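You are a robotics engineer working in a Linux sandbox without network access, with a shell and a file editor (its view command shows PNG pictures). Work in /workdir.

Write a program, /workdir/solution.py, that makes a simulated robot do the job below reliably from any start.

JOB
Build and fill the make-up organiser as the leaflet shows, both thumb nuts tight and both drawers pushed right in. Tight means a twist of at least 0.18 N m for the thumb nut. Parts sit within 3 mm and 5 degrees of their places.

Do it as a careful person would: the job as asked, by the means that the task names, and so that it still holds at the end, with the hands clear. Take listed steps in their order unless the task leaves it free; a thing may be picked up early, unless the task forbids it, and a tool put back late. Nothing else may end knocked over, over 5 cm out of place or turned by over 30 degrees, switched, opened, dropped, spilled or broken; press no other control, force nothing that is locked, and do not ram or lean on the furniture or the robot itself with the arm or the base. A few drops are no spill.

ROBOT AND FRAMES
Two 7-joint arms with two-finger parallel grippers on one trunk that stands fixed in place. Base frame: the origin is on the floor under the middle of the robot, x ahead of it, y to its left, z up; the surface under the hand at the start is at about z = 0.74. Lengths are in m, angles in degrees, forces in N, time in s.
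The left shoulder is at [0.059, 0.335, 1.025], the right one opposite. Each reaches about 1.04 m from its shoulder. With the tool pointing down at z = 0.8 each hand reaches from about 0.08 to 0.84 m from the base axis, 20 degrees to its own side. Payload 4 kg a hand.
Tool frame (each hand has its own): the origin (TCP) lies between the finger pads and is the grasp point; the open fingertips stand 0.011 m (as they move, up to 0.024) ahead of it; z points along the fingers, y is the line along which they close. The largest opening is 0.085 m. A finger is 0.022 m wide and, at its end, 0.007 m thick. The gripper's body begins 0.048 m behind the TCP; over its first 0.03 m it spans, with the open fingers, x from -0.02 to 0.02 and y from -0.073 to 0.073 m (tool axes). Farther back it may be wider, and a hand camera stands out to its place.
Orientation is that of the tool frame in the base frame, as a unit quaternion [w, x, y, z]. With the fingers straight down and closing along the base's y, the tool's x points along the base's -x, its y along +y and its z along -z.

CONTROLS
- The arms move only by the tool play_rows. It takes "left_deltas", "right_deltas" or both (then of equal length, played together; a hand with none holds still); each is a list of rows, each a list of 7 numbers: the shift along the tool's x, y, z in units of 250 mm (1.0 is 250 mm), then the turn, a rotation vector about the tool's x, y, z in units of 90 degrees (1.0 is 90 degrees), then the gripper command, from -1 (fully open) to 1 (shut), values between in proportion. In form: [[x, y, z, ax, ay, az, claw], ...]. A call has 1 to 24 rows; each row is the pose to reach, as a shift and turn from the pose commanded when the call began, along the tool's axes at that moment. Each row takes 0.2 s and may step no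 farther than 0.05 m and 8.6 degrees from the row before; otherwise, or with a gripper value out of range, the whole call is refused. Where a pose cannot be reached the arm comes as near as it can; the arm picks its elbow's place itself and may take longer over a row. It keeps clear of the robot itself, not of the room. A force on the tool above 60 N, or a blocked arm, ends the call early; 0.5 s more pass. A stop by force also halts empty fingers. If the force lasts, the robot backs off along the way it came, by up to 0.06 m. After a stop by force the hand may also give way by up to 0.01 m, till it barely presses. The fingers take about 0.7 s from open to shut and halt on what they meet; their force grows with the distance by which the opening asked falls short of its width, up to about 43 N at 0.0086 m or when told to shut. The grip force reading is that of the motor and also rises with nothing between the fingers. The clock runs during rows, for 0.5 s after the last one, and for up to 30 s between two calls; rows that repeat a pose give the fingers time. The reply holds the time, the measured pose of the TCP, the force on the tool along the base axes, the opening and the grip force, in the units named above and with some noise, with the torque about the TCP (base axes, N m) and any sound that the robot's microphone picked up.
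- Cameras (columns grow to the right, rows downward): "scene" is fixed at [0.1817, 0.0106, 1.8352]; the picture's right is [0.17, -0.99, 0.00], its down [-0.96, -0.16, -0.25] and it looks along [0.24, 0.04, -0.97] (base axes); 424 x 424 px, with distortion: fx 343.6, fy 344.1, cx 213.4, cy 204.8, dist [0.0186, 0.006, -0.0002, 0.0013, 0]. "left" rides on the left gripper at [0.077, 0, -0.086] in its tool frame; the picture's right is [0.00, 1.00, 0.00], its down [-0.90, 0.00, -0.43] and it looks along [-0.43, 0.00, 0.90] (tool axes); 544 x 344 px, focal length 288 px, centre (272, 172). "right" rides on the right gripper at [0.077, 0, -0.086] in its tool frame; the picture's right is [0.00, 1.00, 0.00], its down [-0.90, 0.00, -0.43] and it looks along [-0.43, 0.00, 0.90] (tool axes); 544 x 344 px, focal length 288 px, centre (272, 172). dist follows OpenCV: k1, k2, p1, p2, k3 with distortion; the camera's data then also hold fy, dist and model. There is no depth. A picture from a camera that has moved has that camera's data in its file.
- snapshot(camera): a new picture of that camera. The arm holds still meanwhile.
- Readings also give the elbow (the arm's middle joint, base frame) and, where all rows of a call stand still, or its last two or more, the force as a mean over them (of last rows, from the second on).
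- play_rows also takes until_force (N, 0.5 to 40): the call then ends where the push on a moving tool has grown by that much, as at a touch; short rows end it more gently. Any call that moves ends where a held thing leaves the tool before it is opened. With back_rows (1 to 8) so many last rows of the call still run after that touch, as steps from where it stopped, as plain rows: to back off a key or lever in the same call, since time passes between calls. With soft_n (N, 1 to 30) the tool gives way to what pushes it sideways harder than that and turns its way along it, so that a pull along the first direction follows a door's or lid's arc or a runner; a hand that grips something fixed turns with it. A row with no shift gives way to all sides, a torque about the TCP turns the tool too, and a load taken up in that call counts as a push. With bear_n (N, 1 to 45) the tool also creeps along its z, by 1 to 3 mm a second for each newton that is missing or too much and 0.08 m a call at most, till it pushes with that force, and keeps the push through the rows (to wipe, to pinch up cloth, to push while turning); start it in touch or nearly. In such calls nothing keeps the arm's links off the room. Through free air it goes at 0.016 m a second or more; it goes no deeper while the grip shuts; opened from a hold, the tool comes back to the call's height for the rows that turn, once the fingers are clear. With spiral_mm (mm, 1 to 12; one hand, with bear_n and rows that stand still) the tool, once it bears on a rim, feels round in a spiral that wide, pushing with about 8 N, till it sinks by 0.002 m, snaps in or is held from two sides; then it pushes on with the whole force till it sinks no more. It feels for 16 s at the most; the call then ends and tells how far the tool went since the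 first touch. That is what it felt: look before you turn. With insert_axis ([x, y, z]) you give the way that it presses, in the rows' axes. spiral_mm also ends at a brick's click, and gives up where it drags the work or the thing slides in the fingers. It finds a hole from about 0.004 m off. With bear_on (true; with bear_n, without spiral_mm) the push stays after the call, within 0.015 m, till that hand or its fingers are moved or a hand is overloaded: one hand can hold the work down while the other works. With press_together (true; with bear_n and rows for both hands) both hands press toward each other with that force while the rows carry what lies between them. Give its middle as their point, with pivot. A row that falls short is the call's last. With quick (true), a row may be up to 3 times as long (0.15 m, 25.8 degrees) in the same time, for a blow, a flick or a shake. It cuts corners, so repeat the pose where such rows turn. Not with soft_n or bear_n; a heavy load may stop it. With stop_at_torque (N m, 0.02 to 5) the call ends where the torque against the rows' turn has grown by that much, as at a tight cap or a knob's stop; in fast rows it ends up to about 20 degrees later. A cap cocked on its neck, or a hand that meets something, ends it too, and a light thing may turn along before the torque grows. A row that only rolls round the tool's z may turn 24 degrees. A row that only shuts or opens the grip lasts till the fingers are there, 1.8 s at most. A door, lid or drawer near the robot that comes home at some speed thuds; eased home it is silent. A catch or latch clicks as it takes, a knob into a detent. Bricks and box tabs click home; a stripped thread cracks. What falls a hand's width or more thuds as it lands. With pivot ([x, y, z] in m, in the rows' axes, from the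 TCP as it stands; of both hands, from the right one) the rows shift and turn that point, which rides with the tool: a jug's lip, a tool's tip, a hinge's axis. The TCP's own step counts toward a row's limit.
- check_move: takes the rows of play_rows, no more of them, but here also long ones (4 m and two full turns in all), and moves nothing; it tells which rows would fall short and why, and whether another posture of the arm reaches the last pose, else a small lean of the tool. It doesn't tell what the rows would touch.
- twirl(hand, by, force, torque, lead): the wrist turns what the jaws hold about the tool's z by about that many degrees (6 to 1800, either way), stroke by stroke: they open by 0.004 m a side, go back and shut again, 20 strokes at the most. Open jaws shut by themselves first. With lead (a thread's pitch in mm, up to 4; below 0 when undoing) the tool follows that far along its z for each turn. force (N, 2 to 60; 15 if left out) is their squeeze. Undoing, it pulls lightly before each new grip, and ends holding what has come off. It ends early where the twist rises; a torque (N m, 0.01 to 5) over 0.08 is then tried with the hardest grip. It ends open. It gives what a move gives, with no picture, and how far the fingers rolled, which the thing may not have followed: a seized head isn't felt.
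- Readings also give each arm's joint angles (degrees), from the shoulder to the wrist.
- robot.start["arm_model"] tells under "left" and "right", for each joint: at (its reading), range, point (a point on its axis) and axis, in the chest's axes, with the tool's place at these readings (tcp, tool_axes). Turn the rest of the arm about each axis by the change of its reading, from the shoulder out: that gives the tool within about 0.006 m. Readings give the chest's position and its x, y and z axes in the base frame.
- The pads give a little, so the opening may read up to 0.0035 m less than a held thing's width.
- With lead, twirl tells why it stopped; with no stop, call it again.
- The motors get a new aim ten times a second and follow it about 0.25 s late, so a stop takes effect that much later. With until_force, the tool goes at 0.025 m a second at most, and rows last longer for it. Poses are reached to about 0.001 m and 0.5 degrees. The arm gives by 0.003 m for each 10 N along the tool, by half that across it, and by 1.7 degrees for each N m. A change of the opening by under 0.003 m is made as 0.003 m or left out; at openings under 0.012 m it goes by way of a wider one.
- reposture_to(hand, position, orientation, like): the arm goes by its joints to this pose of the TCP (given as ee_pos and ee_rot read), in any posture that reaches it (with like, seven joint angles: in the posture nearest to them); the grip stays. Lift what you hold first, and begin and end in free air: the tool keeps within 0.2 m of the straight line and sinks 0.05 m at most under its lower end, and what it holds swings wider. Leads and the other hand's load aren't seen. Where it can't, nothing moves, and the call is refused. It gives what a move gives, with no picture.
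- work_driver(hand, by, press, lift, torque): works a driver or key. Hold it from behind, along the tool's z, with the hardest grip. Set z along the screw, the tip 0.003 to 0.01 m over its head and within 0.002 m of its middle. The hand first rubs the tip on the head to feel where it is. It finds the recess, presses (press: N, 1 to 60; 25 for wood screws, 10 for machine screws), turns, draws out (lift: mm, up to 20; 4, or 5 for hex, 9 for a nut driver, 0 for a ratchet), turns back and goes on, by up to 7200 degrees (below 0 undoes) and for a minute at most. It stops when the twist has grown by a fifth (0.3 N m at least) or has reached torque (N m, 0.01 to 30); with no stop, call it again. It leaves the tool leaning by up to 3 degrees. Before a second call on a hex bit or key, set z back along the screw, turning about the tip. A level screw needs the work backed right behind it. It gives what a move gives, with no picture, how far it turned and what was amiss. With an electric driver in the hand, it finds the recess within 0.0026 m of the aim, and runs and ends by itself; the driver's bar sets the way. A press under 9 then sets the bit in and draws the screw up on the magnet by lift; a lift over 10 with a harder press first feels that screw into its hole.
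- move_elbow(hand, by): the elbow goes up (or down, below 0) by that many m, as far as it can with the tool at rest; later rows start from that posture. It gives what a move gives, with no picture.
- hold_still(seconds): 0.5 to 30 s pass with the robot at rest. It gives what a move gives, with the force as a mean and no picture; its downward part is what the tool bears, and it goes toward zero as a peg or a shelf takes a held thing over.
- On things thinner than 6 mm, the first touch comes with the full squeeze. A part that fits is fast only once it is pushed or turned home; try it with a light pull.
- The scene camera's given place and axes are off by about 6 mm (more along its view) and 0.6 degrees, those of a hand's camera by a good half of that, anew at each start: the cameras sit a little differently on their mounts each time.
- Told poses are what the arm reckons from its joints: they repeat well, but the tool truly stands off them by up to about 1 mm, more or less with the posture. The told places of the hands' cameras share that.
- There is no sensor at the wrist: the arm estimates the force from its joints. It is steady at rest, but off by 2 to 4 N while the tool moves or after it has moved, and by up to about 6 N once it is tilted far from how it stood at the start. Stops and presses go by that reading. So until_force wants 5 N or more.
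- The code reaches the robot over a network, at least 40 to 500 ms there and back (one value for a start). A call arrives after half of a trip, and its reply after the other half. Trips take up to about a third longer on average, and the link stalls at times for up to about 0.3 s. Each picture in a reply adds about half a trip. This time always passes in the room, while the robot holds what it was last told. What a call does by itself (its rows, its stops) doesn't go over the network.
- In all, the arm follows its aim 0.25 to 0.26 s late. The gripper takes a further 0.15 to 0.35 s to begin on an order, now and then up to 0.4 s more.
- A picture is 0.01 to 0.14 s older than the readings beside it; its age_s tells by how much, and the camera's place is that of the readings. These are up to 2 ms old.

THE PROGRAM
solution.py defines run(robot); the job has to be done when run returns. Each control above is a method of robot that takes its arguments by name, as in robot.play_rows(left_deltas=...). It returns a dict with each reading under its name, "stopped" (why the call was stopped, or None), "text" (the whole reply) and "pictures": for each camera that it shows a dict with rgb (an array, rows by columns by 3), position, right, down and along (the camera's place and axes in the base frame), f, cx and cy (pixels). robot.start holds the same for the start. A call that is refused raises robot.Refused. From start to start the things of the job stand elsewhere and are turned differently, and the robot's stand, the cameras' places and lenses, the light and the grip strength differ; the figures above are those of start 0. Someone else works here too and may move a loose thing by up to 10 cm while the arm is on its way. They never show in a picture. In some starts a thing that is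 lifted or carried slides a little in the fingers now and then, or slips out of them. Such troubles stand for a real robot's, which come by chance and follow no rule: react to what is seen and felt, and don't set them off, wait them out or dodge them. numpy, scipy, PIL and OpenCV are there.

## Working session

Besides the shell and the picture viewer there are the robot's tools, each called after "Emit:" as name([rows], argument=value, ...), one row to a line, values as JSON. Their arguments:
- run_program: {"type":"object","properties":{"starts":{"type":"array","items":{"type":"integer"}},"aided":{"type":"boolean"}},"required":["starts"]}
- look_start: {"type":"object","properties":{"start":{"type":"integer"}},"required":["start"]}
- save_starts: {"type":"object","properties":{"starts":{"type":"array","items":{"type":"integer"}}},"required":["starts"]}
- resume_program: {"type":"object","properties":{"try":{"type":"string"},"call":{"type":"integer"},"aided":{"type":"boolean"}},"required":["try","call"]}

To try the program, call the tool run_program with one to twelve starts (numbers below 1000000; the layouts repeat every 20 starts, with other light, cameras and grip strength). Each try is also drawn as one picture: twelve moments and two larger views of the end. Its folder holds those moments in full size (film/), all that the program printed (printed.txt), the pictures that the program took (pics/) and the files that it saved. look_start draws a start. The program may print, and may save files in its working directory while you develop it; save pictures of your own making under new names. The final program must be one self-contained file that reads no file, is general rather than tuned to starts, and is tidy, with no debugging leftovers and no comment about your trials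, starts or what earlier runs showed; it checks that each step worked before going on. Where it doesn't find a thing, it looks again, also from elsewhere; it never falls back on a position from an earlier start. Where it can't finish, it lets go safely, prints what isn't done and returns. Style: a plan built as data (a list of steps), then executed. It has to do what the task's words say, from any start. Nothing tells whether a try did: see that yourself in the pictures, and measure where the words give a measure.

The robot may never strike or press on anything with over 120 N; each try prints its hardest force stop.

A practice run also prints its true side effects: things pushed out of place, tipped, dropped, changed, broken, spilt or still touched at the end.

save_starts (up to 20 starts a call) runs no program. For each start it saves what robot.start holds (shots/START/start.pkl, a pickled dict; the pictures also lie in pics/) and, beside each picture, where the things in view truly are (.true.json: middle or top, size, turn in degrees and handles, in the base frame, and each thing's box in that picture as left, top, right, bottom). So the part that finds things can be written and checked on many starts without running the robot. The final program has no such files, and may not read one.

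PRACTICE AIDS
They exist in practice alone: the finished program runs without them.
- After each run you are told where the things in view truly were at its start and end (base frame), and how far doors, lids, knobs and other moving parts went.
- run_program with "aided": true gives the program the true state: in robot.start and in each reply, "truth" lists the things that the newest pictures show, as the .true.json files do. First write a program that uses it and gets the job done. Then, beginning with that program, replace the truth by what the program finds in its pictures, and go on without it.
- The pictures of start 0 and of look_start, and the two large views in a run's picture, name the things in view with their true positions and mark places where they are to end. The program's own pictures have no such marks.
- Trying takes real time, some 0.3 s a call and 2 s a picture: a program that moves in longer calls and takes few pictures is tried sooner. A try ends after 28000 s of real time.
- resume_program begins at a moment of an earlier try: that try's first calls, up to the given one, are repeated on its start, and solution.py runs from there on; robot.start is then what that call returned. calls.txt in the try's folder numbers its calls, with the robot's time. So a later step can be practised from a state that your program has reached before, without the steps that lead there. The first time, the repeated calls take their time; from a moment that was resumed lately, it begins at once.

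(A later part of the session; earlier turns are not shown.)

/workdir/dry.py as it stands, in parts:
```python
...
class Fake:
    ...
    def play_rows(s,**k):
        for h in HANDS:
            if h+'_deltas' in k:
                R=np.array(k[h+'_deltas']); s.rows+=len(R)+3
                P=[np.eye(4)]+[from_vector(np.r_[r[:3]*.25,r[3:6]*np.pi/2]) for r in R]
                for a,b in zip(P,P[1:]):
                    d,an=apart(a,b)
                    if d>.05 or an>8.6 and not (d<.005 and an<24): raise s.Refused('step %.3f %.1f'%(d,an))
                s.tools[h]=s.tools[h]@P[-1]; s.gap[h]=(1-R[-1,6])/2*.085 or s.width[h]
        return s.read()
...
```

```bash
cd /workdir && cat src/h_plan.py src/g_grips.py
```

```text
# ---------------------------------------------------------------- planning moves

ROOMY = 0.025
BACK = 0.05
LIFT = np.array([0 * UP, 0.03 * UP])
TRUNK = Shape([[(-300, 150), (-450, 450), (0, 1150)]])
TABLE_TOP = Shape([[(0, 1500), (-1500, 1500), (-700, 0)]])


class Berth(NamedTuple):
    """A pose for a part, and the shifts that lead from there out into free air."""
    pose: np.ndarray
    way: np.ndarray

    def shifts(self):
        return np.vstack([self.way[:1]] + [np.linspace(a, b, 3)[1:] for a, b in zip(self.way, self.way[1:])])


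class Meeting(NamedTuple):
    """A pose in the air at which the other hand takes a part over, and its grip."""
    pose: np.ndarray
    grip: Grip


@lru_cache(None)
def limb_shape(length):
    return Shape([[span(0, 100), span(0, 100), (-length / MM - 30, 50)]])


def other_hand(hand):
    return HANDS[1 - HANDS.index(hand)]


def cheapest(costs, count):
    """The indices of the least finite costs."""
    order = np.argsort(costs, axis=None, kind="stable")[:count]
    return [np.unravel_index(index, costs.shape) for index in order if np.isfinite(costs.flat[index])]


class Planner:
    """Tells which poses and ways are free, from the things known and the arms' build."""

    def __init__(self, start, things):
        self.things = things
        self.arms = {hand: Kinematics(start, hand) for hand in HANDS}
        self.ignored, self.failed_grips = [], []
        self.area = None

    def obstacles(self, moving=None):
        return [(thing.shape, thing.placed()) for thing in self.things
                if thing.holder not in HANDS and thing is not moving and thing not in self.ignored]

    def clearance(self, shape, poses, obstacles):
        gaps = np.full(len(poses), 0.04)
        for other, pose in obstacles + [(TABLE_TOP, shift(z=TABLE)), (TRUNK, np.eye(4))]:
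            gaps = np.minimum(gaps, separation(shape, poses, other, pose))
        return gaps

    def room(self, hand, tools):
        """The least room of the joints (degrees) at each of the poses, whatever the stack's shape."""
        arm = self.arms[hand]
        return arm.room(arm.solve(tools.reshape(-1, 4, 4))).reshape(tools.shape[:-2])

    def limbs(self, hand, tools):
        """The forearm's and the upper arm's shapes and poses."""
        arm = self.arms[hand]
        elbows, wrists = arm.bones(arm.solve(tools))
        limbs = []
        for start, end, length in ((elbows, wrists, arm.fore), (arm.shoulder, elbows, arm.upper)):
            along = unit(end - start)
            across = unit(np.cross(along, (0.01, 0.02, 1)))
            poses = np.tile(np.eye(4), (len(tools), 1, 1))
            poses[:, :3, :3], poses[:, :3, 3] = np.stack([across, np.cross(along, across), along], 2), end
            limbs.append((limb_shape(length), poses))
        return limbs

    def hand_clearance(self, hand, tools, opening, obstacles):
        """How far the gripper and the forearm stay from everything at each of these poses."""
        gaps = self.clearance(gripper_shape(opening), tools, obstacles)
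        forearm, poses = self.limbs(hand, tools)[0]
        for other, pose in obstacles:
            gaps = np.minimum(gaps, separation(forearm, poses, other, pose))
        return gaps

    def arm_clearance(self, hand, tools, load, other):
        """How far an arm and its load stay from the other arm, which is given as (tool pose, load)."""
        def bodies(name, poses, held):
            return (self.limbs(name, poses) + [(gripper_shape(60), poses)]
                    + ([(held.shape, poses @ held.pose)] if held else []))
        theirs = bodies(other_hand(hand), other[0][None], other[1])
        return np.min([separation(shape, poses, their, pose[0], 0.1)
                       for shape, poses in bodies(hand, tools, load) for their, pose in theirs], 0)

    def is_blocked(self, thing, berth):
        """Whether another loose part lies in a thing's way to its berth."""
        poses = np.array([moved(berth.pose, step) for step in berth.shifts()])
        return any(separation(thing.shape, poses, other.shape, other.pose).min() < 0 for other in self.things
                   if other.holder is None and other.kind in PARTS and other not in [thing] + self.ignored)

    def rate(self, hand, thing, grips, berth):
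        """The cost of each grip on a part that comes to a berth or leaves it; inf where it can't be done."""
        tools = berth.pose @ np.array([grip.pose for grip in grips])
        carried = np.stack([moved(tools, step) for step in berth.shifts()], 1)
        emptied = np.stack([carried[:, 0] @ shift(z=-back) for back in (0, BACK / 2, BACK)], 1)
        room = self.room(hand, np.concatenate([carried, emptied], 1)).min(1)
        gaps, obstacles = np.where((room > 0) & (tools[:, 2, 2] < -0.25), 0.04, -1), self.obstacles(thing)
        for stack, sizes in ((emptied, [grip.opening for grip in grips]), (carried, [grip.width for grip in grips])):
            for size in set(sizes):
                some = (gaps > 0.0012) & (np.array(sizes) == size)
                if some.any():
                    least = self.hand_clearance(hand, stack[some].reshape(-1, 4, 4), size, obstacles)
                    gaps[some] = np.minimum(gaps[some], least.reshape(some.sum(), -1).min(1))
        costs = (np.array([grip.cost for grip in grips]) / 2 + 3 * (1 + tools[:, 2, 2]) - 1.5 * self.arms[hand].sign * tools[:, 1, 3]
                 + 1.5 * np.exp(-np.maximum(room, 0) / 10) + np.exp(-np.maximum(gaps, 0) / 0.004))
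        for failed in [berth.pose @ grip.pose for other, grip in self.failed_grips if other is thing]:
            costs += np.linalg.norm((tools - failed)[:, :3] @ (0.04, 0, -0.06, 1), axis=1) < 0.018
        return np.where(gaps > 0.0012, costs, np.inf)

    def rate_takings(self, hand, thing, grips):
        """The costs of picking a part up; they are higher where other things hide a small part from the hand's camera."""
        pose = thing.placed()
        cameras = pose @ np.array([grip.pose for grip in grips]) @ shift(z=-BACK) @ CAMERA_MOUNT
        blind = hidden(cameras[:, :3, 3], apply(pose, thing.shape.middle), [(*pair, 0.005) for pair in self.obstacles(thing)])
        return self.rate(hand, thing, grips, Berth(pose, LIFT)) + 1.5 * blind * (thing.kind in STANDERS)

    def rate_seatings(self, hand, thing, grips, berth):
        """Costs by symmetry of the part (rows) and grip (columns). A nut is turned, so the tool must stand upright on it."""
        turns = symmetries(thing.kind)
        apt = [index for index, grip in enumerate(grips) if grip.firm and (thing.kind != "nut" or grip.pose[2, 2] < -0.985)]
        costs = np.full((len(turns), len(grips)), np.inf)
        if apt and not self.is_blocked(thing, berth):
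            turned = [grips[index]._replace(pose=symmetry @ grips[index].pose) for symmetry in turns for index in apt]
            costs[:, apt] = self.rate(hand, thing, turned, berth).reshape(len(turns), -1)
        return costs

    def route(self, hand, start, spin, goal, opening, load=None, other=None, moving=None, effort=0):
        """Rows that lead from one tool pose to another through free air, or None.

        The hand leaves and arrives along straight lines; between those its joints move evenly.
        Where that finds no roomy way, up to `effort` ways that bulge out at random are tried.
        """
        arm, obstacles = self.arms[hand], self.obstacles(moving)

        def clearance(tools):
            gaps = self.hand_clearance(hand, tools, opening, obstacles)
            if load:
                gaps = np.minimum(gaps, self.clearance(load.shape, tools @ load.pose, obstacles))
            if other:
                gaps = np.minimum(gaps, self.arm_clearance(hand, tools, load, other) * 0.5)
            return gaps

        def lowness(pose):
            """A cost for crossing the table so low that a thing that was moved meanwhile could be in the way."""
            lowest = apply(pose @ load.pose, load.shape.corners)[:, 2].min() if load else np.inf
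            crossing = np.linalg.norm((goal - start)[:2, 3]) > 0.1
            return 0.2 * (crossing and min(lowest, pose[2, 3] - 0.025) < TABLE + 0.105)

        def exits(pose):
            inward = unit((arm.shoulder - pose[:3, 3]) * (1, 1, 0))
            least = min(clearance(pose[None])[0] - 0.0005, 0.008)
            found = [(lowness(pose), np.zeros((0, 4, 4)), pose)] if least >= 0.008 else []
            back, slant = -pose[:3, 2], unit(UP + inward)
            for first, second in ((UP, UP), (back, UP), (UP, slant), (unit(2 * UP + inward),) * 2, (back, slant),
                                  (unit(UP + 2 * inward), slant), (back, back)):
                line = moved([pose] * 11, np.cumsum([0.02 * first] * 3 + [0.03 * second] * 8, 0))
                gaps, room = clearance(line), arm.room(arm.solve(line) * (1, 1, 1, 1, 1, 0))
                good = np.cumprod((gaps >= least) & (room > -3))
                found += [(0.03 * index + 0.001 * len(found) + lowness(line[index]), line[:index + 1], line[index])
                          for index in (1, 2, 4, 6, 8, 10) if good[index] and gaps[index] > 0.012]
            return found

        pairs = sorted(product(exits(start), exits(goal)), key=lambda pair: pair[0][0] + pair[1][0])
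        random, best = np.random.default_rng(0), (0.008, None)
        courses = [(pair, np.zeros(6)) for pair in pairs[:6] + pairs[6::max(len(pairs) // 30, 1)] + pairs[-3:]]
        courses += [(pairs[random.integers(len(pairs))], random.normal(0, (10, 8, 8, 15, 10, 30)) * index / effort * 2)
                    for index in range(effort if pairs else 0)]
        for ((_, out, first), (_, back, last)), bulge in courses:
            ends = arm.solve(np.array([first, last]))
            ends[0, 5] = spin + wrap(ends[0, 5] - spin)

            def joints(shares):
                return ends[0] + np.outer(shares, ends[1] - ends[0]) + np.outer(np.sin(np.pi * shares), bulge)

            if bulge.any() and best[0] > 0.016:
                break
            if arm.room(joints(np.linspace(0, 1, 9))).min() < min(arm.room(ends).min() - 1, 5):
                continue
            fine = arm.forward(joints(np.linspace(0, 1, 40)))
            steps = np.maximum(np.linalg.norm(np.diff(fine[:, :3, 3], axis=0), axis=1) / 0.04,
                               Rotation.from_matrix((inv(fine[:-1]) @ fine[1:])[:, :3, :3]).magnitude() / np.radians(7.2))
            travel = np.r_[0, np.cumsum(steps)]
            shares = np.interp(np.linspace(0, travel[-1], 2 * int(travel[-1]) + 3), travel, np.linspace(0, 1, 40))
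            middle = arm.forward(joints(shares))
            gaps = clearance(middle)
            away = np.linalg.norm(middle[:, None, :3, 3] - middle[[0, -1], :3, 3], axis=2)
            least = (gaps + np.maximum(ROOMY + 0.002 - gaps[[0, -1]] - 0.3 * away, 0).max(1)).min()
            if least > best[0] and gaps.min() > 0.006:
                best = (least, np.concatenate([out, middle[2::2], back[-2::-1], [goal]]))
            if best[0] >= ROOMY:
                break
        return best[1]

    def can_carry(self, hand, thing, grip, start, goal):
        """Whether a part can be carried from one pose to another in this grip."""
        start, goal = start @ grip.pose, goal @ grip.pose
        spin = self.arms[hand].solve(start[None])[0, 5]
        return self.route(hand, start, spin, goal, grip.width, Thing(thing.kind, inv(grip.pose)), moving=thing) is not None

    def twist(self, hand, starts, goals):
        """A cost for how far the wrist has to spin between tool poses."""
        spins = [self.arms[hand].solve(poses.reshape(-1, 4, 4))[:, 5].reshape(poses.shape[:-2]) for poses in (starts, goals)]
        return np.abs(spins[1] - spins[0]) / 250

    def seating(self, hand, thing, grip, start, berth):
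        """The berth, turned so that a part held in this grip can be brought there from `start`, or None."""
        goals = berth.pose @ np.array(symmetries(thing.kind))
        costs = self.rate_seatings(hand, thing, [grip], berth)[:, 0] + self.twist(hand, start @ grip.pose, goals @ grip.pose)
        for index, in cheapest(costs, 3):
            if self.can_carry(hand, thing, grip, start, moved(goals[index], berth.way[-1])):
                return Berth(goals[index], berth.way)
        return None

    def good_grips(self, hand, thing, berth, count):
        grips = grips_of(thing.kind)
        return [grips[index] for index, in cheapest(self.rate_seatings(hand, thing, grips, berth).min(0), count)]

    def spot(self, hand, thing, grip, start, takers, shunned=None, stance=np.eye(4)):
        """A free berth on the table for a held part, from which one of the takers (hand, grip) can fetch it."""
        grid = np.array(list(product(np.arange(0.2, 0.8, 0.025), np.arange(-0.6, 0.6, 0.025))))
        grid = grid[[cv2.pointPolygonTest(self.area, (x, y), True) > min(thing.shape.radius / 2, 0.035) for x, y in grid]]
        if shunned is not None:
            grid = grid[np.linalg.norm(grid[:, None] - shunned[:, :2], axis=2).min(1) > 0.16]
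        turns = np.array([turn("z", yaw) @ stance for yaw in range(0, 360, 15 if thing.kind in FRAME_PARTS else 30)])
        poses = np.array([shift(x, y, TABLE) @ turns for x, y in grid]).reshape(-1, 4, 4)
        gaps = np.min([separation(thing.shape, poses, *pair) for pair in self.obstacles(thing)], 0)
        poses, gaps = poses[gaps > 0.012], np.minimum(gaps[gaps > 0.012], 0.04)
        if not len(poses) or not takers:
            return None
        rooms = np.array([self.room(name, poses @ other.pose) for name, other in takers])
        rooms = np.minimum(np.minimum(rooms, self.room(hand, poses @ grip.pose)), 25)
        costs = -rooms / 25 - gaps / 0.03 + np.linalg.norm(poses[:, :3, 3] - start[:3, 3], axis=1)
        costs = np.where(rooms > 3, costs + 0.05 * np.arange(len(takers))[:, None], np.inf)
        for index, in cheapest(costs.min(0), 60):
            berth, (name, other) = Berth(poses[index], LIFT), takers[costs[:, index].argmin()]
            if (np.isfinite(self.rate(hand, thing, [grip], berth) + self.rate(name, thing, [other], berth))[0]
                    and self.can_carry(hand, thing, grip, start, moved(berth.pose, LIFT[-1]))):
                return berth
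        return None

    def open_spot(self, hand, thing, grip, start):
        """A free berth at which a held part is laid down as it hangs, within reach of both hands if that can be."""
        hanging = frame(rotation=start[:3, :3]) @ shift(*-thing.shape.middle)
        lowest = min(apply(hanging, thing.shape.surface())[:, 2].min(),
                     apply(hanging @ grip.pose, gripper_shape(grip.width).surface(0.02))[:, 2].min() - 0.004)
        spots = (self.spot(hand, thing, grip, start, [(taker, grip)], stance=shift(z=-lowest) @ hanging)
                 for taker in (other_hand(hand), hand))
        return next(filter(None, spots), None)

    def meeting(self, hand, thing, grip, start, offered):
< truncated lines 262-267 >
...*-thing.shape.middle)
        poses = poses[np.min([self.room(hand, poses @ grip.pose @ shift(z=-back)) for back in (0, BACK)], 0) > 5]
        backs = np.array([shift(z=-back) for back in (0, BACK / 2, BACK)])
        apart_by = np.array([min(separation(gripper_shape(other.opening), other.pose @ backs, gripper_shape(grip.opening),
                                            grip.pose @ back).min() for back in backs) for other in offered])
        shut_by = np.array([separation(gripper_shape(other.width), other.pose[None], gripper_shape(grip.width), grip.pose)[0]
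                            for other in offered])
        costs = 0.02 * np.arange(len(offered)) - 50 * np.minimum(apart_by, 0.04) + 3 * ((apart_by < 0.008) | (shut_by < 0.0015))
        costs[(apart_by < 0.005) | (shut_by < -0.001)] = np.inf
        for index, in cheapest(costs, 6) if len(poses) else []:
            given, taken = poses @ grip.pose, poses @ offered[index].pose
            rooms = np.minimum(self.room(hand, given), self.room(taker, taken[:, None] @ backs).min(1))
            costs = np.where(rooms > 5, given[:, 2, 2] + taken[:, 2, 2] - np.minimum(rooms, 25) / 25, np.inf)
            for which, in cheapest(costs, 60):
                limbs = [self.limbs(name, tools[which][None]) for name, tools in ((hand, given), (taker, taken))]
                if (min(separation(*first, second[0], second[1][0], 0.1)[0] for first, second in product(*limbs)) > 0.06
                        and self.hand_clearance(taker, taken[which] @ backs, offered[index].opening, obstacles).min() > 0.03
                        and self.clearance(thing.shape, poses[which][None], obstacles)[0] > 0.03
                        and self.can_carry(hand, thing, grip, start, poses[which])):
                    return Meeting(poses[which], offered[index])
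        return None

    def detour(self, hand, thing, grip, start, offers):
        """Where a held part goes so as to change its grip for one of the offers (hand: grips), or None."""
        if thing.kind in STANDERS:
            berth = self.spot(hand, thing, grip, start, [(name, other) for name in HANDS for other in offers[name][:12]])
            if berth:
                return berth
        return self.meeting(hand, thing, grip, start, offers[other_hand(hand)]) if offers[other_hand(hand)] else None

    def offers(self, thing, berth):
        return {hand: self.good_grips(hand, thing, berth, 80) for hand in HANDS}

    def fetching(self, things, berth):
        """Which hand is to pick up which of the things, and in which grip, for it to get to the berth; or None."""
        grips, goals = grips_of(things[0].kind), berth.pose @ np.array(symmetries(things[0].kind))
        held = np.array([grip.pose for grip in grips])
        takes = np.array([[self.rate_takings(hand, thing, grips) for hand in HANDS] for thing in things])
        puts = np.array([self.rate_seatings(hand, things[0], grips, berth) for hand in HANDS])
        twists = np.array([[self.twist(hand, thing.placed() @ held, goals[:, None] @ held) for hand in HANDS] for thing in things])
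        for which, side, index in cheapest((takes[:, :, None] + puts + twists).min(2), 12):
            thing, hand = things[which], HANDS[side]
            if self.seating(hand, thing, grips[index], moved(thing.placed(), LIFT[-1]), berth):
                return hand, thing, grips[index]
        offers = self.offers(things[0], berth)
        for side in HANDS:
            if things[0].kind not in STANDERS and not offers[other_hand(side)]:
                takes[:, HANDS.index(side)] = np.inf
        candidates = cheapest(takes, 200)
        for which, side, index in candidates[:4] + candidates[4::5] if any(offers.values()) else []:
            thing, hand = things[which], HANDS[side]
            if self.detour(hand, thing, grips[index], moved(thing.placed(), LIFT[-1]), offers):
                return hand, thing, grips[index]
        return None

    def shifting(self, thing):
        """Which hand can at least lift a part and lay it down in the open, and in which grip; or None."""
        grips = makeshift_grips(thing.kind)
        costs = np.array([self.rate_takings(hand, thing, grips) for hand in HANDS])
        for side, index in cheapest(costs, 40)[::4]:
            if self.open_spot(HANDS[side], thing, grips[index], moved(thing.placed(), LIFT[-1])):
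                return HANDS[side], thing, grips[index]
        return None

    def viewpoints(self, hand, target, distances, tilts, others=()):
        """Free tool poses from which the camera has the target a little above its picture's middle."""
        distance, tilt, azimuth, roll = np.array(list(product(distances, tilts, range(0, 360, 30), range(0, 360, 45)))).T
        cameras = np.tile(np.eye(4), (len(roll), 1, 1))
        cameras[:, :3, :3] = euler("ZYZ", azimuth, 180 - tilt, roll)
        cameras[:, :3, 3] = target - distance[:, None] * cameras[:, :3, 2]
        tools = cameras @ turn("x", -8) @ inv(CAMERA_MOUNT)
        tools = tools[(self.room(hand, tools) > 10) & (tools[:, 2, 2] < -0.1)]
        if len(tools):
            tools = tools[self.hand_clearance(hand, tools, 85, self.obstacles()) > 0.03]
        for other in others:
            if len(tools):
                tools = tools[self.arm_clearance(hand, tools, None, other) > 0.06]
        return tools


# ---------------------------------------------------------------- ways to hold the parts

def box_gaps(boxes, poses, others):
    """The least gap between `boxes` at each of the poses and the boxes `others`; below 0 where they overlap."""
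    own = poses[:, :3, :3].transpose(0, 2, 1)
    fixed = np.broadcast_to(np.eye(3), own.shape)
    axes = np.concatenate([fixed, own, np.cross(own[:, :, None], fixed[:, None]).reshape(-1, 9, 3)], 1)
    lengths = np.linalg.norm(axes, axis=2, keepdims=True)
    axes = np.where(lengths > 1e-3, axes / (lengths + 1e-9), axes[:, :1]).transpose(0, 2, 1).astype(np.float32)
    turned = own.astype(np.float32) @ axes
    middles = boxes.mean(2) @ turned + poses[:, None, :3, 3] @ axes
    halves = np.ptp(boxes, axis=2) / 2 @ np.abs(turned)
    gaps = np.abs(middles[:, :, None] - (others.mean(2) @ axes)[:, None])
    gaps -= halves[:, :, None] + (np.ptp(others, axis=2) / 2 @ np.abs(axes))[:, None]
    return gaps.max(3).min((1, 2))


def separation(shape, poses, other, pose, enough=0.04):
    """How far a shape at each of the poses stays from another; exact only up to `enough`."""
    poses = inv(pose) @ poses
    gaps = np.linalg.norm(np.maximum(np.abs(poses[:, :3, :3] @ shape.middle + poses[:, :3, 3] - other.middle)
                                     - (other.high - other.middle), 0), axis=1) - shape.radius
    for boxes, others in ((shape.bounds, other.bounds), (shape.boxes, other.bounds), (shape.boxes, other.boxes)):
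        near = gaps < enough
        if near.any():
            gaps[near] = box_gaps(boxes, poses[near], others)
    return gaps


class Grip(NamedTuple):
    """The tool's pose in a part's frame, the width held and the opening around it (mm), and how poor a hold it is.

    One that isn't firm will do for carrying the part, but not for putting it in.
    """
    pose: np.ndarray
    width: int
    opening: int
    cost: float
    firm: bool = True


class Pinch(NamedTuple):
    """A family of grips: the fingers lean from `ahead` about the closing direction, and their tips pass a spot by a depth."""
    closing: np.ndarray
    width: int
    opening: int
    cost: float
    leans: Sequence
    spots: list
    ahead: np.ndarray = -UP


@lru_cache(None)
def grips_of(kind):
    found = []
    for closing, width, opening, cost, leans, spots, ahead in pinches(kind):
        for lean in leans:
            along = Rotation.from_rotvec(np.radians(lean) * closing).apply(unit(ahead - ahead @ closing * closing))
            for side in (1, -1):
                axes = np.c_[np.cross(side * closing, along), side * closing, along]
                poses = np.array([frame(np.array(spot) * MM + along * (depth * MM - fingertip(width * MM)), axes)
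                                  for spot, depth in spots])
                fitting = np.flatnonzero(separation(gripper_shape(opening), poses, SHAPES[kind], np.eye(4)) > 0.0012)
                found += [Grip(poses[index], width, opening, cost + 0.25 * index + blindness(SHAPES[kind], poses[index], width),
                               kind not in FRAME_PARTS or np.abs(closing).max() > 0.996) for index in fitting[:2]]
    return found


@lru_cache(None)
def makeshift_grips(kind):
    """The usual grips, also a little to the side or less deep, to lift a part out of a tight place."""
    grips = [grip._replace(pose=grip.pose @ at(aside, 0, -less), cost=grip.cost + abs(aside) / 6 + less, firm=False)
             for grip, aside, less in product(grips_of(kind), (0, -6, 6), (0, 1.3))]
    return [grip for grip in grips if separation(gripper_shape(grip.opening), grip.pose[None], SHAPES[kind], np.eye(4))[0] > 0.0012]


def blindness(shape, tool, width):
    """A cost for a grip in which the hand's own camera sees little of the part."""
    camera = tool @ CAMERA_MOUNT
    across, down, depth = apply(inv(camera), shape.points).T
    shown = (np.abs(across) < 0.9 * depth) & (np.abs(down) < 0.57 * depth)
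    shown &= ~hidden(shape.points, camera[:3, 3], [(shape, np.eye(4), -0.0002), (gripper_shape(width, False), tool, 0.0008)])
    levers = np.linalg.norm(shape.points - tool[:3, 3], axis=1)
    return 2 * np.exp(-levers[shown].sum() / levers.sum() / 0.06)


@lru_cache(None)
def pushes_of(kind):
    """Poses in which the shut fingers touch a drawer's knob from the front."""
    found = []
    for roll, pitch, spin in product((-40, -20, -10, 0, 10, 20, 40), (-16, -13, *range(-10, 61, 10)), (90, -90)):
        axes = rot("y", roll) @ rot("x", pitch) @ rot("z", spin) @ rot("y", 180)
        tip = np.array([0, -DRAWER[1] / 2 - KNOB_LENGTH, KNOB_Z]) * MM
        start = frame(tip + axes[:, 2] * (7 * MM * np.cos(np.radians(1.5 * pitch)) - fingertip(0)), axes)
        poses = moved([start] * 150, np.outer(np.arange(150), (0, -0.2 * MM, 0)))
        touching = np.flatnonzero(separation(gripper_shape(0), poses, SHAPES[kind], np.eye(4)) < 0)
        found.append(Grip(poses[touching[-1]], 0, 0, abs(roll) / 40 + abs(pitch) / 20))
    return found


def edge_pinches(closing, normal, width, spots):
    """Pinches across a sheet that lies flat, or with one of the two edges raised."""
    return [Pinch(closing * np.cos(roll) + normal * np.sin(roll), round(width * np.cos(roll) + SHEET * abs(np.sin(roll))),
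                  min(width + 15, 85), 3 + 5 * abs(roll), (0, 180), [(spot, 1 + width / 2 * abs(np.sin(roll)))], -normal)
            for roll in np.radians(range(-30, 31, 3)) for spot in spots]


def pinches(kind):
    """The pinches that suit a part; the dear ones are for a part that has tumbled."""
    x, y, z = np.eye(3)
    upper, around = range(-60, 61, 10), range(-180, 180, 30)
    if kind == "wall":
        return [Pinch(x, 5, 20, 0, upper, [((0, 28, 58), 14), ((0, 28, 63), 11)]),
                *(Pinch(x, 5, 20, 0.3, upper, [((0, along, 58), 14)]) for along in (48, 8)),
                Pinch(x, 5, 20, 1, upper, [((0, -36, 28), 12)]),
                *(Pinch(x, 5, 20, 2.5, around, [((0, *spot), 5)]) for spot in ((-48, 20), (50, 16), (0, 12))),
                *edge_pinches(z, x, 52, [(0, -33, 18.8)]), *edge_pinches(z, x, 75, [(0, 7, 37.5), (0, 53, 37.5)]),
                *edge_pinches(y, x, 64, [(0, 30, 54)])]
    if kind in ("mirror", "divider"):
        middle = [(0, 160), (-25, 152), (25, 152)] if kind == "mirror" else [(0, 58)]
        rim = list(product((-108, -22, 22, 108), (12,))) + [(-130, 58), (130, 58)] + [(-43, 123), (43, 123)] * (kind == "mirror")
        return [*(Pinch(y, 5, 20, 0, upper, [((along, 0, height), 15)]) for along, height in middle),
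                *(Pinch(y, 5, 20, abs(along) / 100, upper, [((along, 0, 58), 14)]) for along in (-100, -86, -72, 72, 86, 100)),
                *(Pinch(y, 5, 20, 3, around, [((along, 0, height), 5)]) for along, height in rim),
                *edge_pinches(z, y, 75, [(along, 0, 37.5) for along in (-20, 20, -72, 72, -105, 105)])]
    if kind == "deck":
        return [*(Pinch(y, 57, 68, 0, range(-50, 51, 10), [((end, 0, 2.5), 9), ((end, 0, 2.5), 5)]) for end in (-160, 160)),
                *edge_pinches(y, z, 57, [(along, 0, 2.5) for along in (0, -100, 100, -155, 155)])]
    if kind == "nut":
        slants = ((0, (0, 180), 6.5, 3.5), (2, (-20, 20, -160, 160), 8, 2.5), (3, (-42, 42, -138, 138), 9.2, 0),
                  (3, (-110, -90, -70, 70, 90, 110), 8.5, 5))
        return [*(Pinch(rot("z", yaw) @ x, 26, 42, cost, leans, [((0, 0, height), depth)])
                  for cost, leans, height, depth in slants for yaw in range(0, 180, 15)),
                Pinch(z, 13, 28, 2, around, [((0, 0, 6.5), 5)], x)]
    if kind == "drawer":
        knob = [((0, out, KNOB_Z), depth) for out, depth in ((-38, 8), (-40, 8), (-42, 8), (-44, 7), (-46, 6), (-49, 5))]
        return [*(Pinch(rot("y", roll) @ x, 15, 32, abs(roll) / 60, range(-75, 76, 15), knob) for roll in range(-45, 46, 15)),
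                Pinch(y, 3, 18, 1.5, upper, [((0, 27.7, 27), 10)]),
                *(Pinch(x, 3, 16, 1.5, upper, [((side, -12.5, 28), 10), ((side, -9, 28), 10), ((side, 0, 27), 10)])
                  for side in (-38.2, 38.2)),
                Pinch(x, 15, 32, 2, (150, 180, 210), knob), Pinch(x, 79, 85, 4, around, [((0, 10, 19), 0)]),
                *(Pinch(y, 58, 72, 3, around, [((along, 0, 19), 2)]) for along in (-25, 25)),
                *(Pinch(z, 38, 52, 3, around, [((*spot, 19), 8)], y) for spot in ((-30, 8), (30, 8), (0, 20)))]
    if kind == "cup":
        return [*(Pinch(y, 36, 50, abs(along) / 60, upper, [((along, 0, 88), 10), ((along, 0, 91), 7)]) for along in (-18, 0, 18)),
                *(Pinch(x, 3, 16, 1, upper, [((side, 0, 88), 10), ((side, 0, 92), 7)]) for side in (-37.7, 37.7)),
                Pinch(x, 78, 85, 1.5, upper, [((0, 0, 88), 10), ((0, 0, 91), 7)]),
                *(Pinch(y, 36, 50, 3, around, [((along, 0, height), 8)]) for along in (-24, 24) for height in (15, 45)),
                *(Pinch(x, 78, 85, 4, around, [((0, 0, height), 2)]) for height in (15, 45, 75))]
    return [*(Pinch(closing, 18, 32, 0, upper, [((0, 0, 74), 10), ((0, 0, 75), 7)]) for closing in (x, y)),
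            *(Pinch(closing, 18, 32, 1, (-90, -72, -60, 60, 72, 90), [((0, 0, height), 1.5)])
              for closing in (x, y) for height in (70, 25)),
            *(Pinch(closing, 18, 32, 2, (-150, -120, 120, 150, 180), [((0, 0, 12), 4)]) for closing in (x, y)),
            Pinch(z, 82, 85, 6, range(-180, 180, 15), [((0, 0, 41), 3)], x)]


def symmetries(kind):
    """The turns that leave a part as it was."""
    count = {"divider": 2, "deck": 2, "cup": 2, "lipstick": 4, "nut": 24}.get(kind, 1)
    return [turn("z", 360 * index / count) for index in range(count)]
```

```bash
cd /workdir && export OMP_NUM_THREADS=1 && F=($(cat tmp/firsts.txt)) && (python dry.py ${F[@]:0:10} > tmp/d1.txt 2>&1 & python dry.py ${F[@]:10:10} > tmp/d2.txt 2>&1; wait) ; cat tmp/d1.txt tmp/d2.txt | cut -c1-260; (timeout 280 python dry.py 028_start15:1044 > tmp/d3.txt 2>&1 & timeout 280 python dry.py 028_start12:421 > tmp/d4.txt 2>&1; wait); cut -c1-400 tmp/d3.txt tmp/d4.txt
```

```text
022_start20:76 Lwa Lwa Lwa Lwa Lmi Ldi Lde [the fingers didn't close on the deck] Rde [the fingers didn't close on the deck] Lde [the fingers didn't close on the deck] Lde [the fingers didn't close on the deck] Rde [the fingers didn't close on the deck] !!deck
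022_start21:72 Lwa Lwa Lwa Lwa Rmi Rdi Lde [the fingers didn't close on the deck] Rde [the fingers didn't close on the deck] Lde [the fingers didn't close on the deck] Rde [the fingers didn't close on the deck] Lde [the fingers didn't close on the deck] !!deck
021_start2:76 Lwa Lwa Lwa Lwa Rmi Rdi Lde [the fingers didn't close on the deck] Lde [the fingers didn't close on the deck] Rde [the fingers didn't close on the deck] Rde [the fingers didn't close on the deck] Rde [the fingers didn't close on the deck] !!deck 
021_start3:74 Lwa Lwa Lwa Lwa Rmi Rdi Lde [the fingers didn't close on the deck] Lde [the fingers didn't close on the deck] Lde [the fingers didn't close on the deck] Lde [the fingers didn't close on the deck] Rde [the fingers didn't close on the deck] !!deck 
021_start4:75 Lwa Lwa Lwa Lwa Lmi Ldi Lde [the fingers didn't close on the deck] Lde [the fingers didn't close on the deck] Lde [the fingers didn't close on the deck] Lde [the fingers didn't close on the deck] Lde [the fingers didn't close on the deck] !!deck 
022_start25:78 Lwa Lwa Lwa Lwa Rmi (over) Lmi Ldi Lde [the fingers didn't close on the deck] Lde [the fingers didn't close on the deck] Lde [the fingers didn't close on the deck] Lde [the fingers didn't close on the deck] Lde [the fingers didn't close on the d
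020_start6:73 Lwa Lwa Lwa Lwa Rmi (over) Lmi Ldi Lde [the fingers didn't close on the deck] Lde [the fingers didn't close on the deck] Lde [the fingers didn't close on the deck] Lde [the fingers didn't close on the deck] Lde [the fingers didn't close on the de
022_start27:70 Lwa Lwa Lwa Lwa Rmi Rdi Rde [the fingers didn't close on the deck] Rde [the fingers didn't close on the deck] Rde [the fingers didn't close on the deck] Rde [the fingers didn't close on the deck] Lde [the fingers didn't close on the deck] !!deck
021_start8:75 Lwa Lwa Lwa Lwa Rmi Rdi Lde [the fingers didn't close on the deck] Lde [the fingers didn't close on the deck] Rde [the fingers didn't close on the deck] Rde [the fingers didn't close on the deck] Lde [the fingers didn't close on the deck] !!deck 
021_start9:78 Lwa Lwa Lwa Lwa Rmi Rdi Lde [the fingers didn't close on the deck] Rde [the fingers didn't close on the deck] Rde [the fingers didn't close on the deck] Rde [the fingers didn't close on the deck] Lde [the fingers didn't close on the deck] !!deck 
021_start10:76 Lwa Lwa Lwa Lwa Lmi Ldi Lde [the fingers didn't close on the deck] Lde [the fingers didn't close on the deck] Lde [the fingers didn't close on the deck] Lde [the fingers didn't close on the deck] Rde [the fingers didn't close on the deck] !!deck
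021_start11:76 Lwa Lwa Lwa Lwa Lmi Ldi Lde [the fingers didn't close on the deck] Lde [the fingers didn't close on the deck] Rde [the fingers didn't close on the deck] Lde [the fingers didn't close on the deck] Lde [the fingers didn't close on the deck] !!deck
020_start12:74 Lwa Lwa Lwa Lwa Lmi Ldi Lde [the fingers didn't close on the deck] Lde [the fingers didn't close on the deck] Lde [the fingers didn't close on the deck] Lde [the fingers didn't close on the deck] Lde [the fingers didn't close on the deck] !!deck
021_start13:76 Lwa Lwa Lwa Lwa Lmi Rdi Lde [the fingers didn't close on the deck] Lde [the fingers didn't close on the deck] Lde [the fingers didn't close on the deck] Lde [the fingers didn't close on the deck] Rde [the fingers didn't close on the deck] !!deck
022_start34:76 Lwa Lwa Lwa Lwa Rmi Rdi Lde [the fingers didn't close on the deck] Lde [the fingers didn't close on the deck] Lde [the fingers didn't close on the deck] Lde [the fingers didn't close on the deck] Lde [the fingers didn't close on the deck] !!deck
020_start15:72 Lwa (over) Rwa Lwa Lwa Lwa Rmi Rdi Rde [the fingers didn't close on the deck] Rde [the fingers didn't close on the deck] Lde [the fingers didn't close on the deck] Rde [the fingers didn't close on the deck] Lde [the fingers didn't close on the d
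022_start36:78 Lwa Lwa Lwa Lwa Rmi Rdi Lde [the fingers didn't close on the deck] Lde [the fingers didn't close on the deck] Lde [the fingers didn't close on the deck] Lde [the fingers didn't close on the deck] Lde [the fingers didn't close on the deck] !!deck
020_start17:76 Lwa Lwa Lwa Lwa Rmi Rdi Lde [the fingers didn't close on the deck] Lde [the fingers didn't close on the deck] Rde [the fingers didn't close on the deck] Lde [the fingers didn't close on the deck] Lde [the fingers didn't close on the deck] !!deck
022_start38:75 Lwa Lwa Lwa Lwa Rmi Rdi Lde [the fingers didn't close on the deck] Lde [the fingers didn't close on the deck] Lde [the fingers didn't close on the deck] Lde [the fingers didn't close on the deck] Lde [the fingers didn't close on the deck] !!deck
022_start39:71 Lwa Lwa Lwa Lwa Lmi Ldi Lde [the fingers didn't close on the deck] Lde [the fingers didn't close on the deck] Lde [the fingers didn't close on the deck] Lde [the fingers didn't close on the deck] Lde [the fingers didn't close on the deck] !!deck
028_start15:1044 [there is no way to bring a lipstick to its place] !!orange lipstick Rli [the fingers didn't close on the lipstick] Rli [the fingers didn't close on the lipstick] Rli [the fingers didn't close on the lipstick] Rli [the fingers didn't close on the lipstick] Rli [the fingers didn't close on the lipstick] !!black lipstick 18s/337s
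028_start12:421 [there is no way to bring a deck to its place] !!deck Lnu [the fingers didn't close on the nut] Lnu [the fingers didn't close on the nut] Lnu [the fingers didn't close on the nut] Lnu [the fingers didn't close on the nut] Lnu [the fingers didn't close on the nut] !!thumb nut 1 Lnu [the fingers didn't close on the nut] Rnu [the fingers didn't close on the nut] Lnu [the fingers didn'
```

```bash
cd /workdir && cat x7.py mkdrop.py mk.py
```

```text
EFFORT = 35
# practice harness: opens the jaws during a carry
_play = Arm.play
def play(self, poses, free=True, **options):
    job = DEV['job']; thing = job.load(self.hand); rnd = DEV.get('rnd')
    if rnd and thing and free and not options and len(poses) > 5 and self.claw == 1 and thing not in DEV['dropped']:
        DEV['dropped'].append(thing)
        if rnd.random() < CHANCE.get(thing.kind, 0):
            k = int(rnd.integers(2, max(len(poses) - 4, 3)))
            _play(self, poses[:k], False)
            self.claw = max(-1.0, 1 - 2 * (self.gap() + 0.014) / OPENING)
            _play(self, np.concatenate([poses[k:k + 4], poses[k:k + 4][-1:]]), False)
            log('!! DROP', thing.kind, md(self.pose() @ thing.pose)); self.jaws(0)
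            raise Trouble('dropped on purpose')
    return _play(self, poses, free, **options)
Arm.play = play
def script(job):
    DEV['rnd'] = np.random.default_rng(int(abs(job.rig.readings['left_joint angles'][0] * 10)) + SEED); DEV['dropped'] = []
    job.recover()
    if job.base is None: job.survey(STOCK)
    plan = list(PLAN)
    for _ in range(4):
        try:
            job.carry_out(plan); checkpoint(job, 'end'); break
        except Trouble as e:
            step = job.left_of(plan)[0]; log('!! FAILED', step.name, e); print(step.name, repr(e)); plan.remove(step); job.stand_down()
            if step.kind == 'deck': plan = [s for s in plan if s.kind != 'nut']
    job.stand_down()
import sys,os
open('tmp/xd.py','w').write(f'SEED={int(sys.argv[1])}\nCHANCE=dict({sys.argv[2]})\n'+open('x7.py').read()); os.system('python mk.py tmp/xd.py '+' '.join(sys.argv[3:]))
"""mk.py [experiment.py] [resume=TRY:CALL]  -> solution.py (dev build); mk.py final -> final build"""
import sys,glob,pickle,base64,zlib,re
src=''.join(open(f).read() for f in sorted(glob.glob('/workdir/src/*.py')))
args=sys.argv[1:]
if args==['final']:
    out='\n'.join(l for l in src.split('\n') if not l.rstrip().endswith('#dbg'))
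    out=re.sub(r'\n{3,}(?=    )','\n\n',out)
else:
    out=src+open('/workdir/exp_lib.py').read()
    state=[]
    for a in args:
        if a.startswith('resume='):
            run,call=a[7:].split(':'); S=pickle.load(open(sorted(glob.glob(f'/workdir/runs/{run}*'),key=len)[0]+'/states.pkl','rb'))
            state.append(S[int(call)]); state[-1]['call']=int(call); print('resume at',state[-1]['tag'])
    out+='STATE = %r\n'%(base64.b64encode(zlib.compress(pickle.dumps(state))).decode())
    out+=open('/workdir/exp_main.py').read()
    for a in args:
        if a.endswith('.py'): out+=open(a).read()
open('/workdir/solution.py','w').write(out); compile(out,'solution.py','exec')
```

```bash
cd /workdir && sed -i 's|s.gap\[h\]=(1-R\[-1,6\])/2\*.085 or s.width\[h\]|s.gap[h]=max((1-R[-1,6])/2*.085, s.width[h])|' dry.py && export OMP_NUM_THREADS=1 && F=($(cat tmp/firsts.txt)) && (python dry.py ${F[@]:0:10} > tmp/d1.txt 2>&1 & python dry.py ${F[@]:10:10} > tmp/d2.txt 2>&1; wait) ; cat tmp/d1.txt tmp/d2.txt | cut -c1-200; sed -n 1,165p src/e_rig.py
```

```text
022_start20:76 Lwa Lwa Lwa Lwa Lmi Ldi Lde Lnu Lnu Ldr Ldr Rcu Rcu Rli Rli Rli 17s/699s
022_start21:72 Lwa Lwa Lwa Lwa Rmi Rdi Lde Rnu Rnu (down) Lnu Ldr Ldr Rcu Rcu Rli Rli Rli 14s/688s
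021_start2:76 Lwa Lwa Lwa Lwa Rmi Rdi Lde Lnu Rnu Ldr Ldr Rcu Rcu Rli Rli Rli 14s/672s
021_start3:74 Lwa Lwa Lwa Lwa Rmi Rdi Lde Rnu Rnu Ldr Ldr Rcu Rcu Rli Rli Rli 13s/674s
021_start4:75 Lwa Lwa Lwa Lwa Lmi Ldi Lde (blind) Lnu Lnu Ldr Ldr Lcu Rcu Lli Lli Lli 13s/686s
022_start25:78 Lwa Lwa Lwa Lwa Rmi (over) Lmi Ldi Lde Lnu Rnu Ldr Ldr Rcu Rcu Lli Lli Lli 13s/744s
020_start6:73 Lwa Lwa Lwa Lwa Rmi (over) Lmi Ldi Lde Rnu (down) Lnu Rnu Ldr Ldr Lcu Rcu Rli Rli Rli (down) Lli 15s/761s
022_start27:70 Lwa Lwa Lwa Lwa Rmi Rdi Rde Rnu Rnu Ldr Ldr Rcu Rcu Rli Rli Rli 13s/662s
021_start8:75 Lwa Lwa Lwa Lwa Rmi Rdi Lde Lnu Rnu Ldr Ldr Rcu Rcu Rli Rli Lli 14s/693s
021_start9:78 Lwa Lwa Lwa Lwa Rmi Rdi Lde Lnu Lnu Ldr Ldr Rcu Rcu Rli Rli Rli 16s/653s
021_start10:76 Lwa Lwa Lwa Lwa Lmi Ldi Lde Lnu Rnu Ldr Ldr Lcu Rcu Rli Lli Rli 17s/674s
021_start11:76 Lwa Lwa Lwa Lwa Lmi Ldi Lde Lnu Lnu Ldr Ldr Rcu Rcu Lli Lli Rli 13s/656s
020_start12:74 Lwa Lwa Lwa Lwa Lmi Ldi Lde Lnu Lnu Ldr Lcu (down) Ldr Lcu Rcu Lli Lli Lli 15s/745s
021_start13:76 Lwa Lwa Lwa Lwa Lmi Rdi Lde Lnu Lnu Ldr Ldr Rcu Rcu Rli Rli Rli 13s/659s
022_start34:76 Lwa Lwa Lwa Lwa Rmi Rdi Lde Rnu (down) Lnu Rnu Ldr Ldr Rcu Rcu Rli Rli Rli 14s/704s
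020_start15:72 Lwa (over) Rwa Lwa Lwa Lwa Rmi Rdi Rde Rnu Rnu (down) Lnu Ldr (down) Rdr Ldr (down) Ldr Rcu Rcu Rli Rli Rli 19s/800s
022_start36:78 Lwa Lwa Lwa Lwa Rmi Rdi Lde Lnu Lnu Ldr Ldr Rcu Rcu Rli Rli Rli 13s/676s
020_start17:76 Lwa Lwa Lwa Lwa Rmi Rdi Lde (blind) Rnu Rnu (down) Rnu Ldr Rdr Rcu Rcu Rli Lli Rli 17s/705s
022_start38:75 Lwa Lwa Lwa Lwa Rmi Rdi Lde Rnu Rnu Ldr Ldr Rcu Lcu Rli Rli Rli 16s/685s
022_start39:71 Lwa Lwa Lwa Lwa Lmi Ldi Lde Lnu Rnu Ldr Ldr Rcu Rcu Rli Lli Lli 14s/690s


# ---------------------------------------------------------------- moving the robot

SHORT = "it fell short"
LANDING = spread(0.35, 0.35, 0.35, 0.2, 0.2, 0.2)
AIM_DRIFT = spread(0.1, 0.1, 0.1, 0.03, 0.03, 0.03)


class Trouble(Exception):
    """A step didn't go as it should."""


class Rig:
    """The robot's newest readings, its arms and the calibration of the hand cameras."""

    def __init__(self, robot):
        self.robot = robot
        self.readings = robot.start
        self.mounts = {hand: CAMERA_MOUNT.copy() for hand in HANDS}
        self.arms = {hand: Arm(self, hand) for hand in HANDS}

    def call(self, control, **arguments):
        try:
            self.readings = getattr(self.robot, control)(**arguments)
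        except self.robot.Refused as refusal:
            raise Trouble(f"{control} was refused: {refusal}")
        called(self, control, arguments)  #dbg
        return self.readings

    def tools(self):
        return {hand: arm.pose() for hand, arm in self.arms.items()}

    def gaps(self):
        return {hand: arm.gap() for hand, arm in self.arms.items()}

    def look(self, *hands):
        """Pictures of these hands' cameras, once the arms are at rest."""
        self.call("hold_still", seconds=0.5)
        pictures = {hand: self.robot.snapshot(camera=hand)["pictures"][hand] for hand in hands}
        tools = self.tools()
        for hand, picture in pictures.items():
            axes = Rotation.from_matrix(np.array([picture["right"], picture["down"], picture["along"]]).T)
            tools[hand] = frame(picture["position"], axes.as_matrix()) @ inv(CAMERA_MOUNT)
            self.arms[hand].note_pictured(tools[hand])
        views = [View(pictures[hand], hand, tools, self.gaps(), self.mounts) for hand in hands]
        pictured(views)  #dbg
        return views


class Arm:
    """One arm. Poses are those of the TCP, in the frame in which its camera's places are told.

    Rows count from the pose last commanded, which the robot doesn't tell. `aim` is an estimate of it,
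    and `doubt` its covariance; each landing in free air improves it.
    """

    def __init__(self, rig, hand):
        self.rig, self.hand = rig, hand
        self.offset = np.zeros(3)
        self.claw = -1.0
        self.aim_anew()

    def reading(self, name):
        return self.rig.readings[f"{self.hand}_{name}"]

    def told(self):
        w, x, y, z = self.reading("ee_rot")
        return frame(self.reading("ee_pos"), Rotation.from_quat([x, y, z, w]).as_matrix())

    def pose(self):
        return shift(*self.offset) @ self.told()

    def aimed(self):
        return shift(*self.offset) @ self.aim

    def gap(self):
        return self.reading("finger_gap")

    def wound_up(self):
        """Whether the upper arm has rolled so far that the shoulder may run into its stop."""
        return abs(self.reading("joint angles")[2]) > 95

    def note_pictured(self, tool):
        self.offset = tool[:3, 3] - self.told()[:3, 3]

    def aim_anew(self):
        self.aim, self.doubt = self.told(), np.diag(spread(2, 2, 2, 0.5, 0.5, 0.5) ** 2)

    def aim_at(self, pose):
        back = inv(pose) @ self.aim
        carry = np.kron(np.eye(2), back[:3, :3])
        carry[:3, 3:] = np.cross(back[:3, 3], back[:3, :3].T).T
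        self.aim, self.doubt = pose, carry @ self.doubt @ carry.T + np.diag(AIM_DRIFT ** 2)

    def note_landed(self):
        gain = self.doubt @ inv(self.doubt + np.diag(LANDING ** 2))
        self.aim = self.aim @ from_vector(gain @ to_vector(inv(self.aim) @ self.told()))
        self.doubt = self.doubt - gain @ self.doubt

    def play(self, poses, free=True, **options):
        """Play poses as rows; `free` says that the last one is in free air. Gives why it was stopped, if it was."""
        while len(poses):
            rows, poses = shift(*-self.offset) @ np.array(poses[:20]), poses[20:]
            steps = [to_vector(inv(self.aim) @ pose) for pose in rows]
            deltas = [[float(value) for value in (*step[:3] / 0.25, *step[3:] / (np.pi / 2), self.claw)] for step in steps]
            stopped = self.rig.call("play_rows", **{self.hand + "_deltas": deltas}, **options)["stopped"]
            self.aim_at(rows[-1])
            distance, angle = apart(self.aim, self.told())
            if stopped or free and (distance > 0.004 or angle > 2):
                if not stopped: log("   short", self.hand, md(inv(self.aim) @ self.told()), self.reading("joint angles"))  #dbg
                self.aim_anew()
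                return stopped or SHORT
        if free:
            self.note_landed()
        return None

    def follow(self, poses, **options):
        """Play poses through free air. Tells whether the arm got to the last one."""
        stopped = self.play(poses, **options)
        if stopped not in (None, SHORT):
            raise Trouble(f"the {self.hand} arm was stopped: {stopped}")
        return stopped is None

    def go(self, target):
        """Go slowly and straight to a pose close by, with nothing to be met on the way."""
        if not any(self.follow(between(self.aimed(), target, 0.01), until_force=20) for _ in range(3)):
            raise Trouble(f"the {self.hand} arm didn't get where it should")

    def feel(self, target, force=5, pace=0.003):
        """Go straight to a pose, or till the push has grown by `force`. Tells whether something was met."""
        return self.play(between(self.aimed(), target, pace), free=False, until_force=force) is not None

    def spiral(self, force, width):
        """Push down with this force and feel round for an opening; the tool stays where that takes it."""
        down = [float(value) for value in -self.aim[2, :3]]
        self.play([self.aimed()] * 3, free=False, bear_n=force, insert_axis=down, spiral_mm=width)
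        self.aim_anew()

    def twirl(self, degrees, **options):
        """Turn what the jaws hold, stroke by stroke. Gives why it stopped, if it did."""
        stopped = self.rig.call("twirl", hand=self.hand, by=degrees, **options)["stopped"]
        self.claw = 1 - 2 * self.gap() / OPENING
        self.aim_anew()
        return stopped

    def raise_elbow(self):
        self.rig.call("move_elbow", hand=self.hand, by=0.3)
        self.aim_anew()

    def swing(self, target, joints):
        """Go to a pose by the joints, ending in the posture nearest to `joints`."""
        told = shift(*-self.offset) @ target
        x, y, z, w = Rotation.from_matrix(told[:3, :3]).as_quat()
        stopped = self.rig.call("reposture_to", hand=self.hand, position=told[:3, 3].tolist(),
                                orientation=[float(w), float(x), float(y), float(z)], like=joints)["stopped"]
        self.aim_anew()
        if stopped:
            raise Trouble(f"the {self.hand} arm didn't get where it should: {stopped}")

    def jaws(self, gap):
        claw = float(np.clip(1 - 2 * gap / OPENING, -1, 1))
        if claw != self.claw:
            self.claw = claw
            self.play([self.aimed()], free=False)
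```

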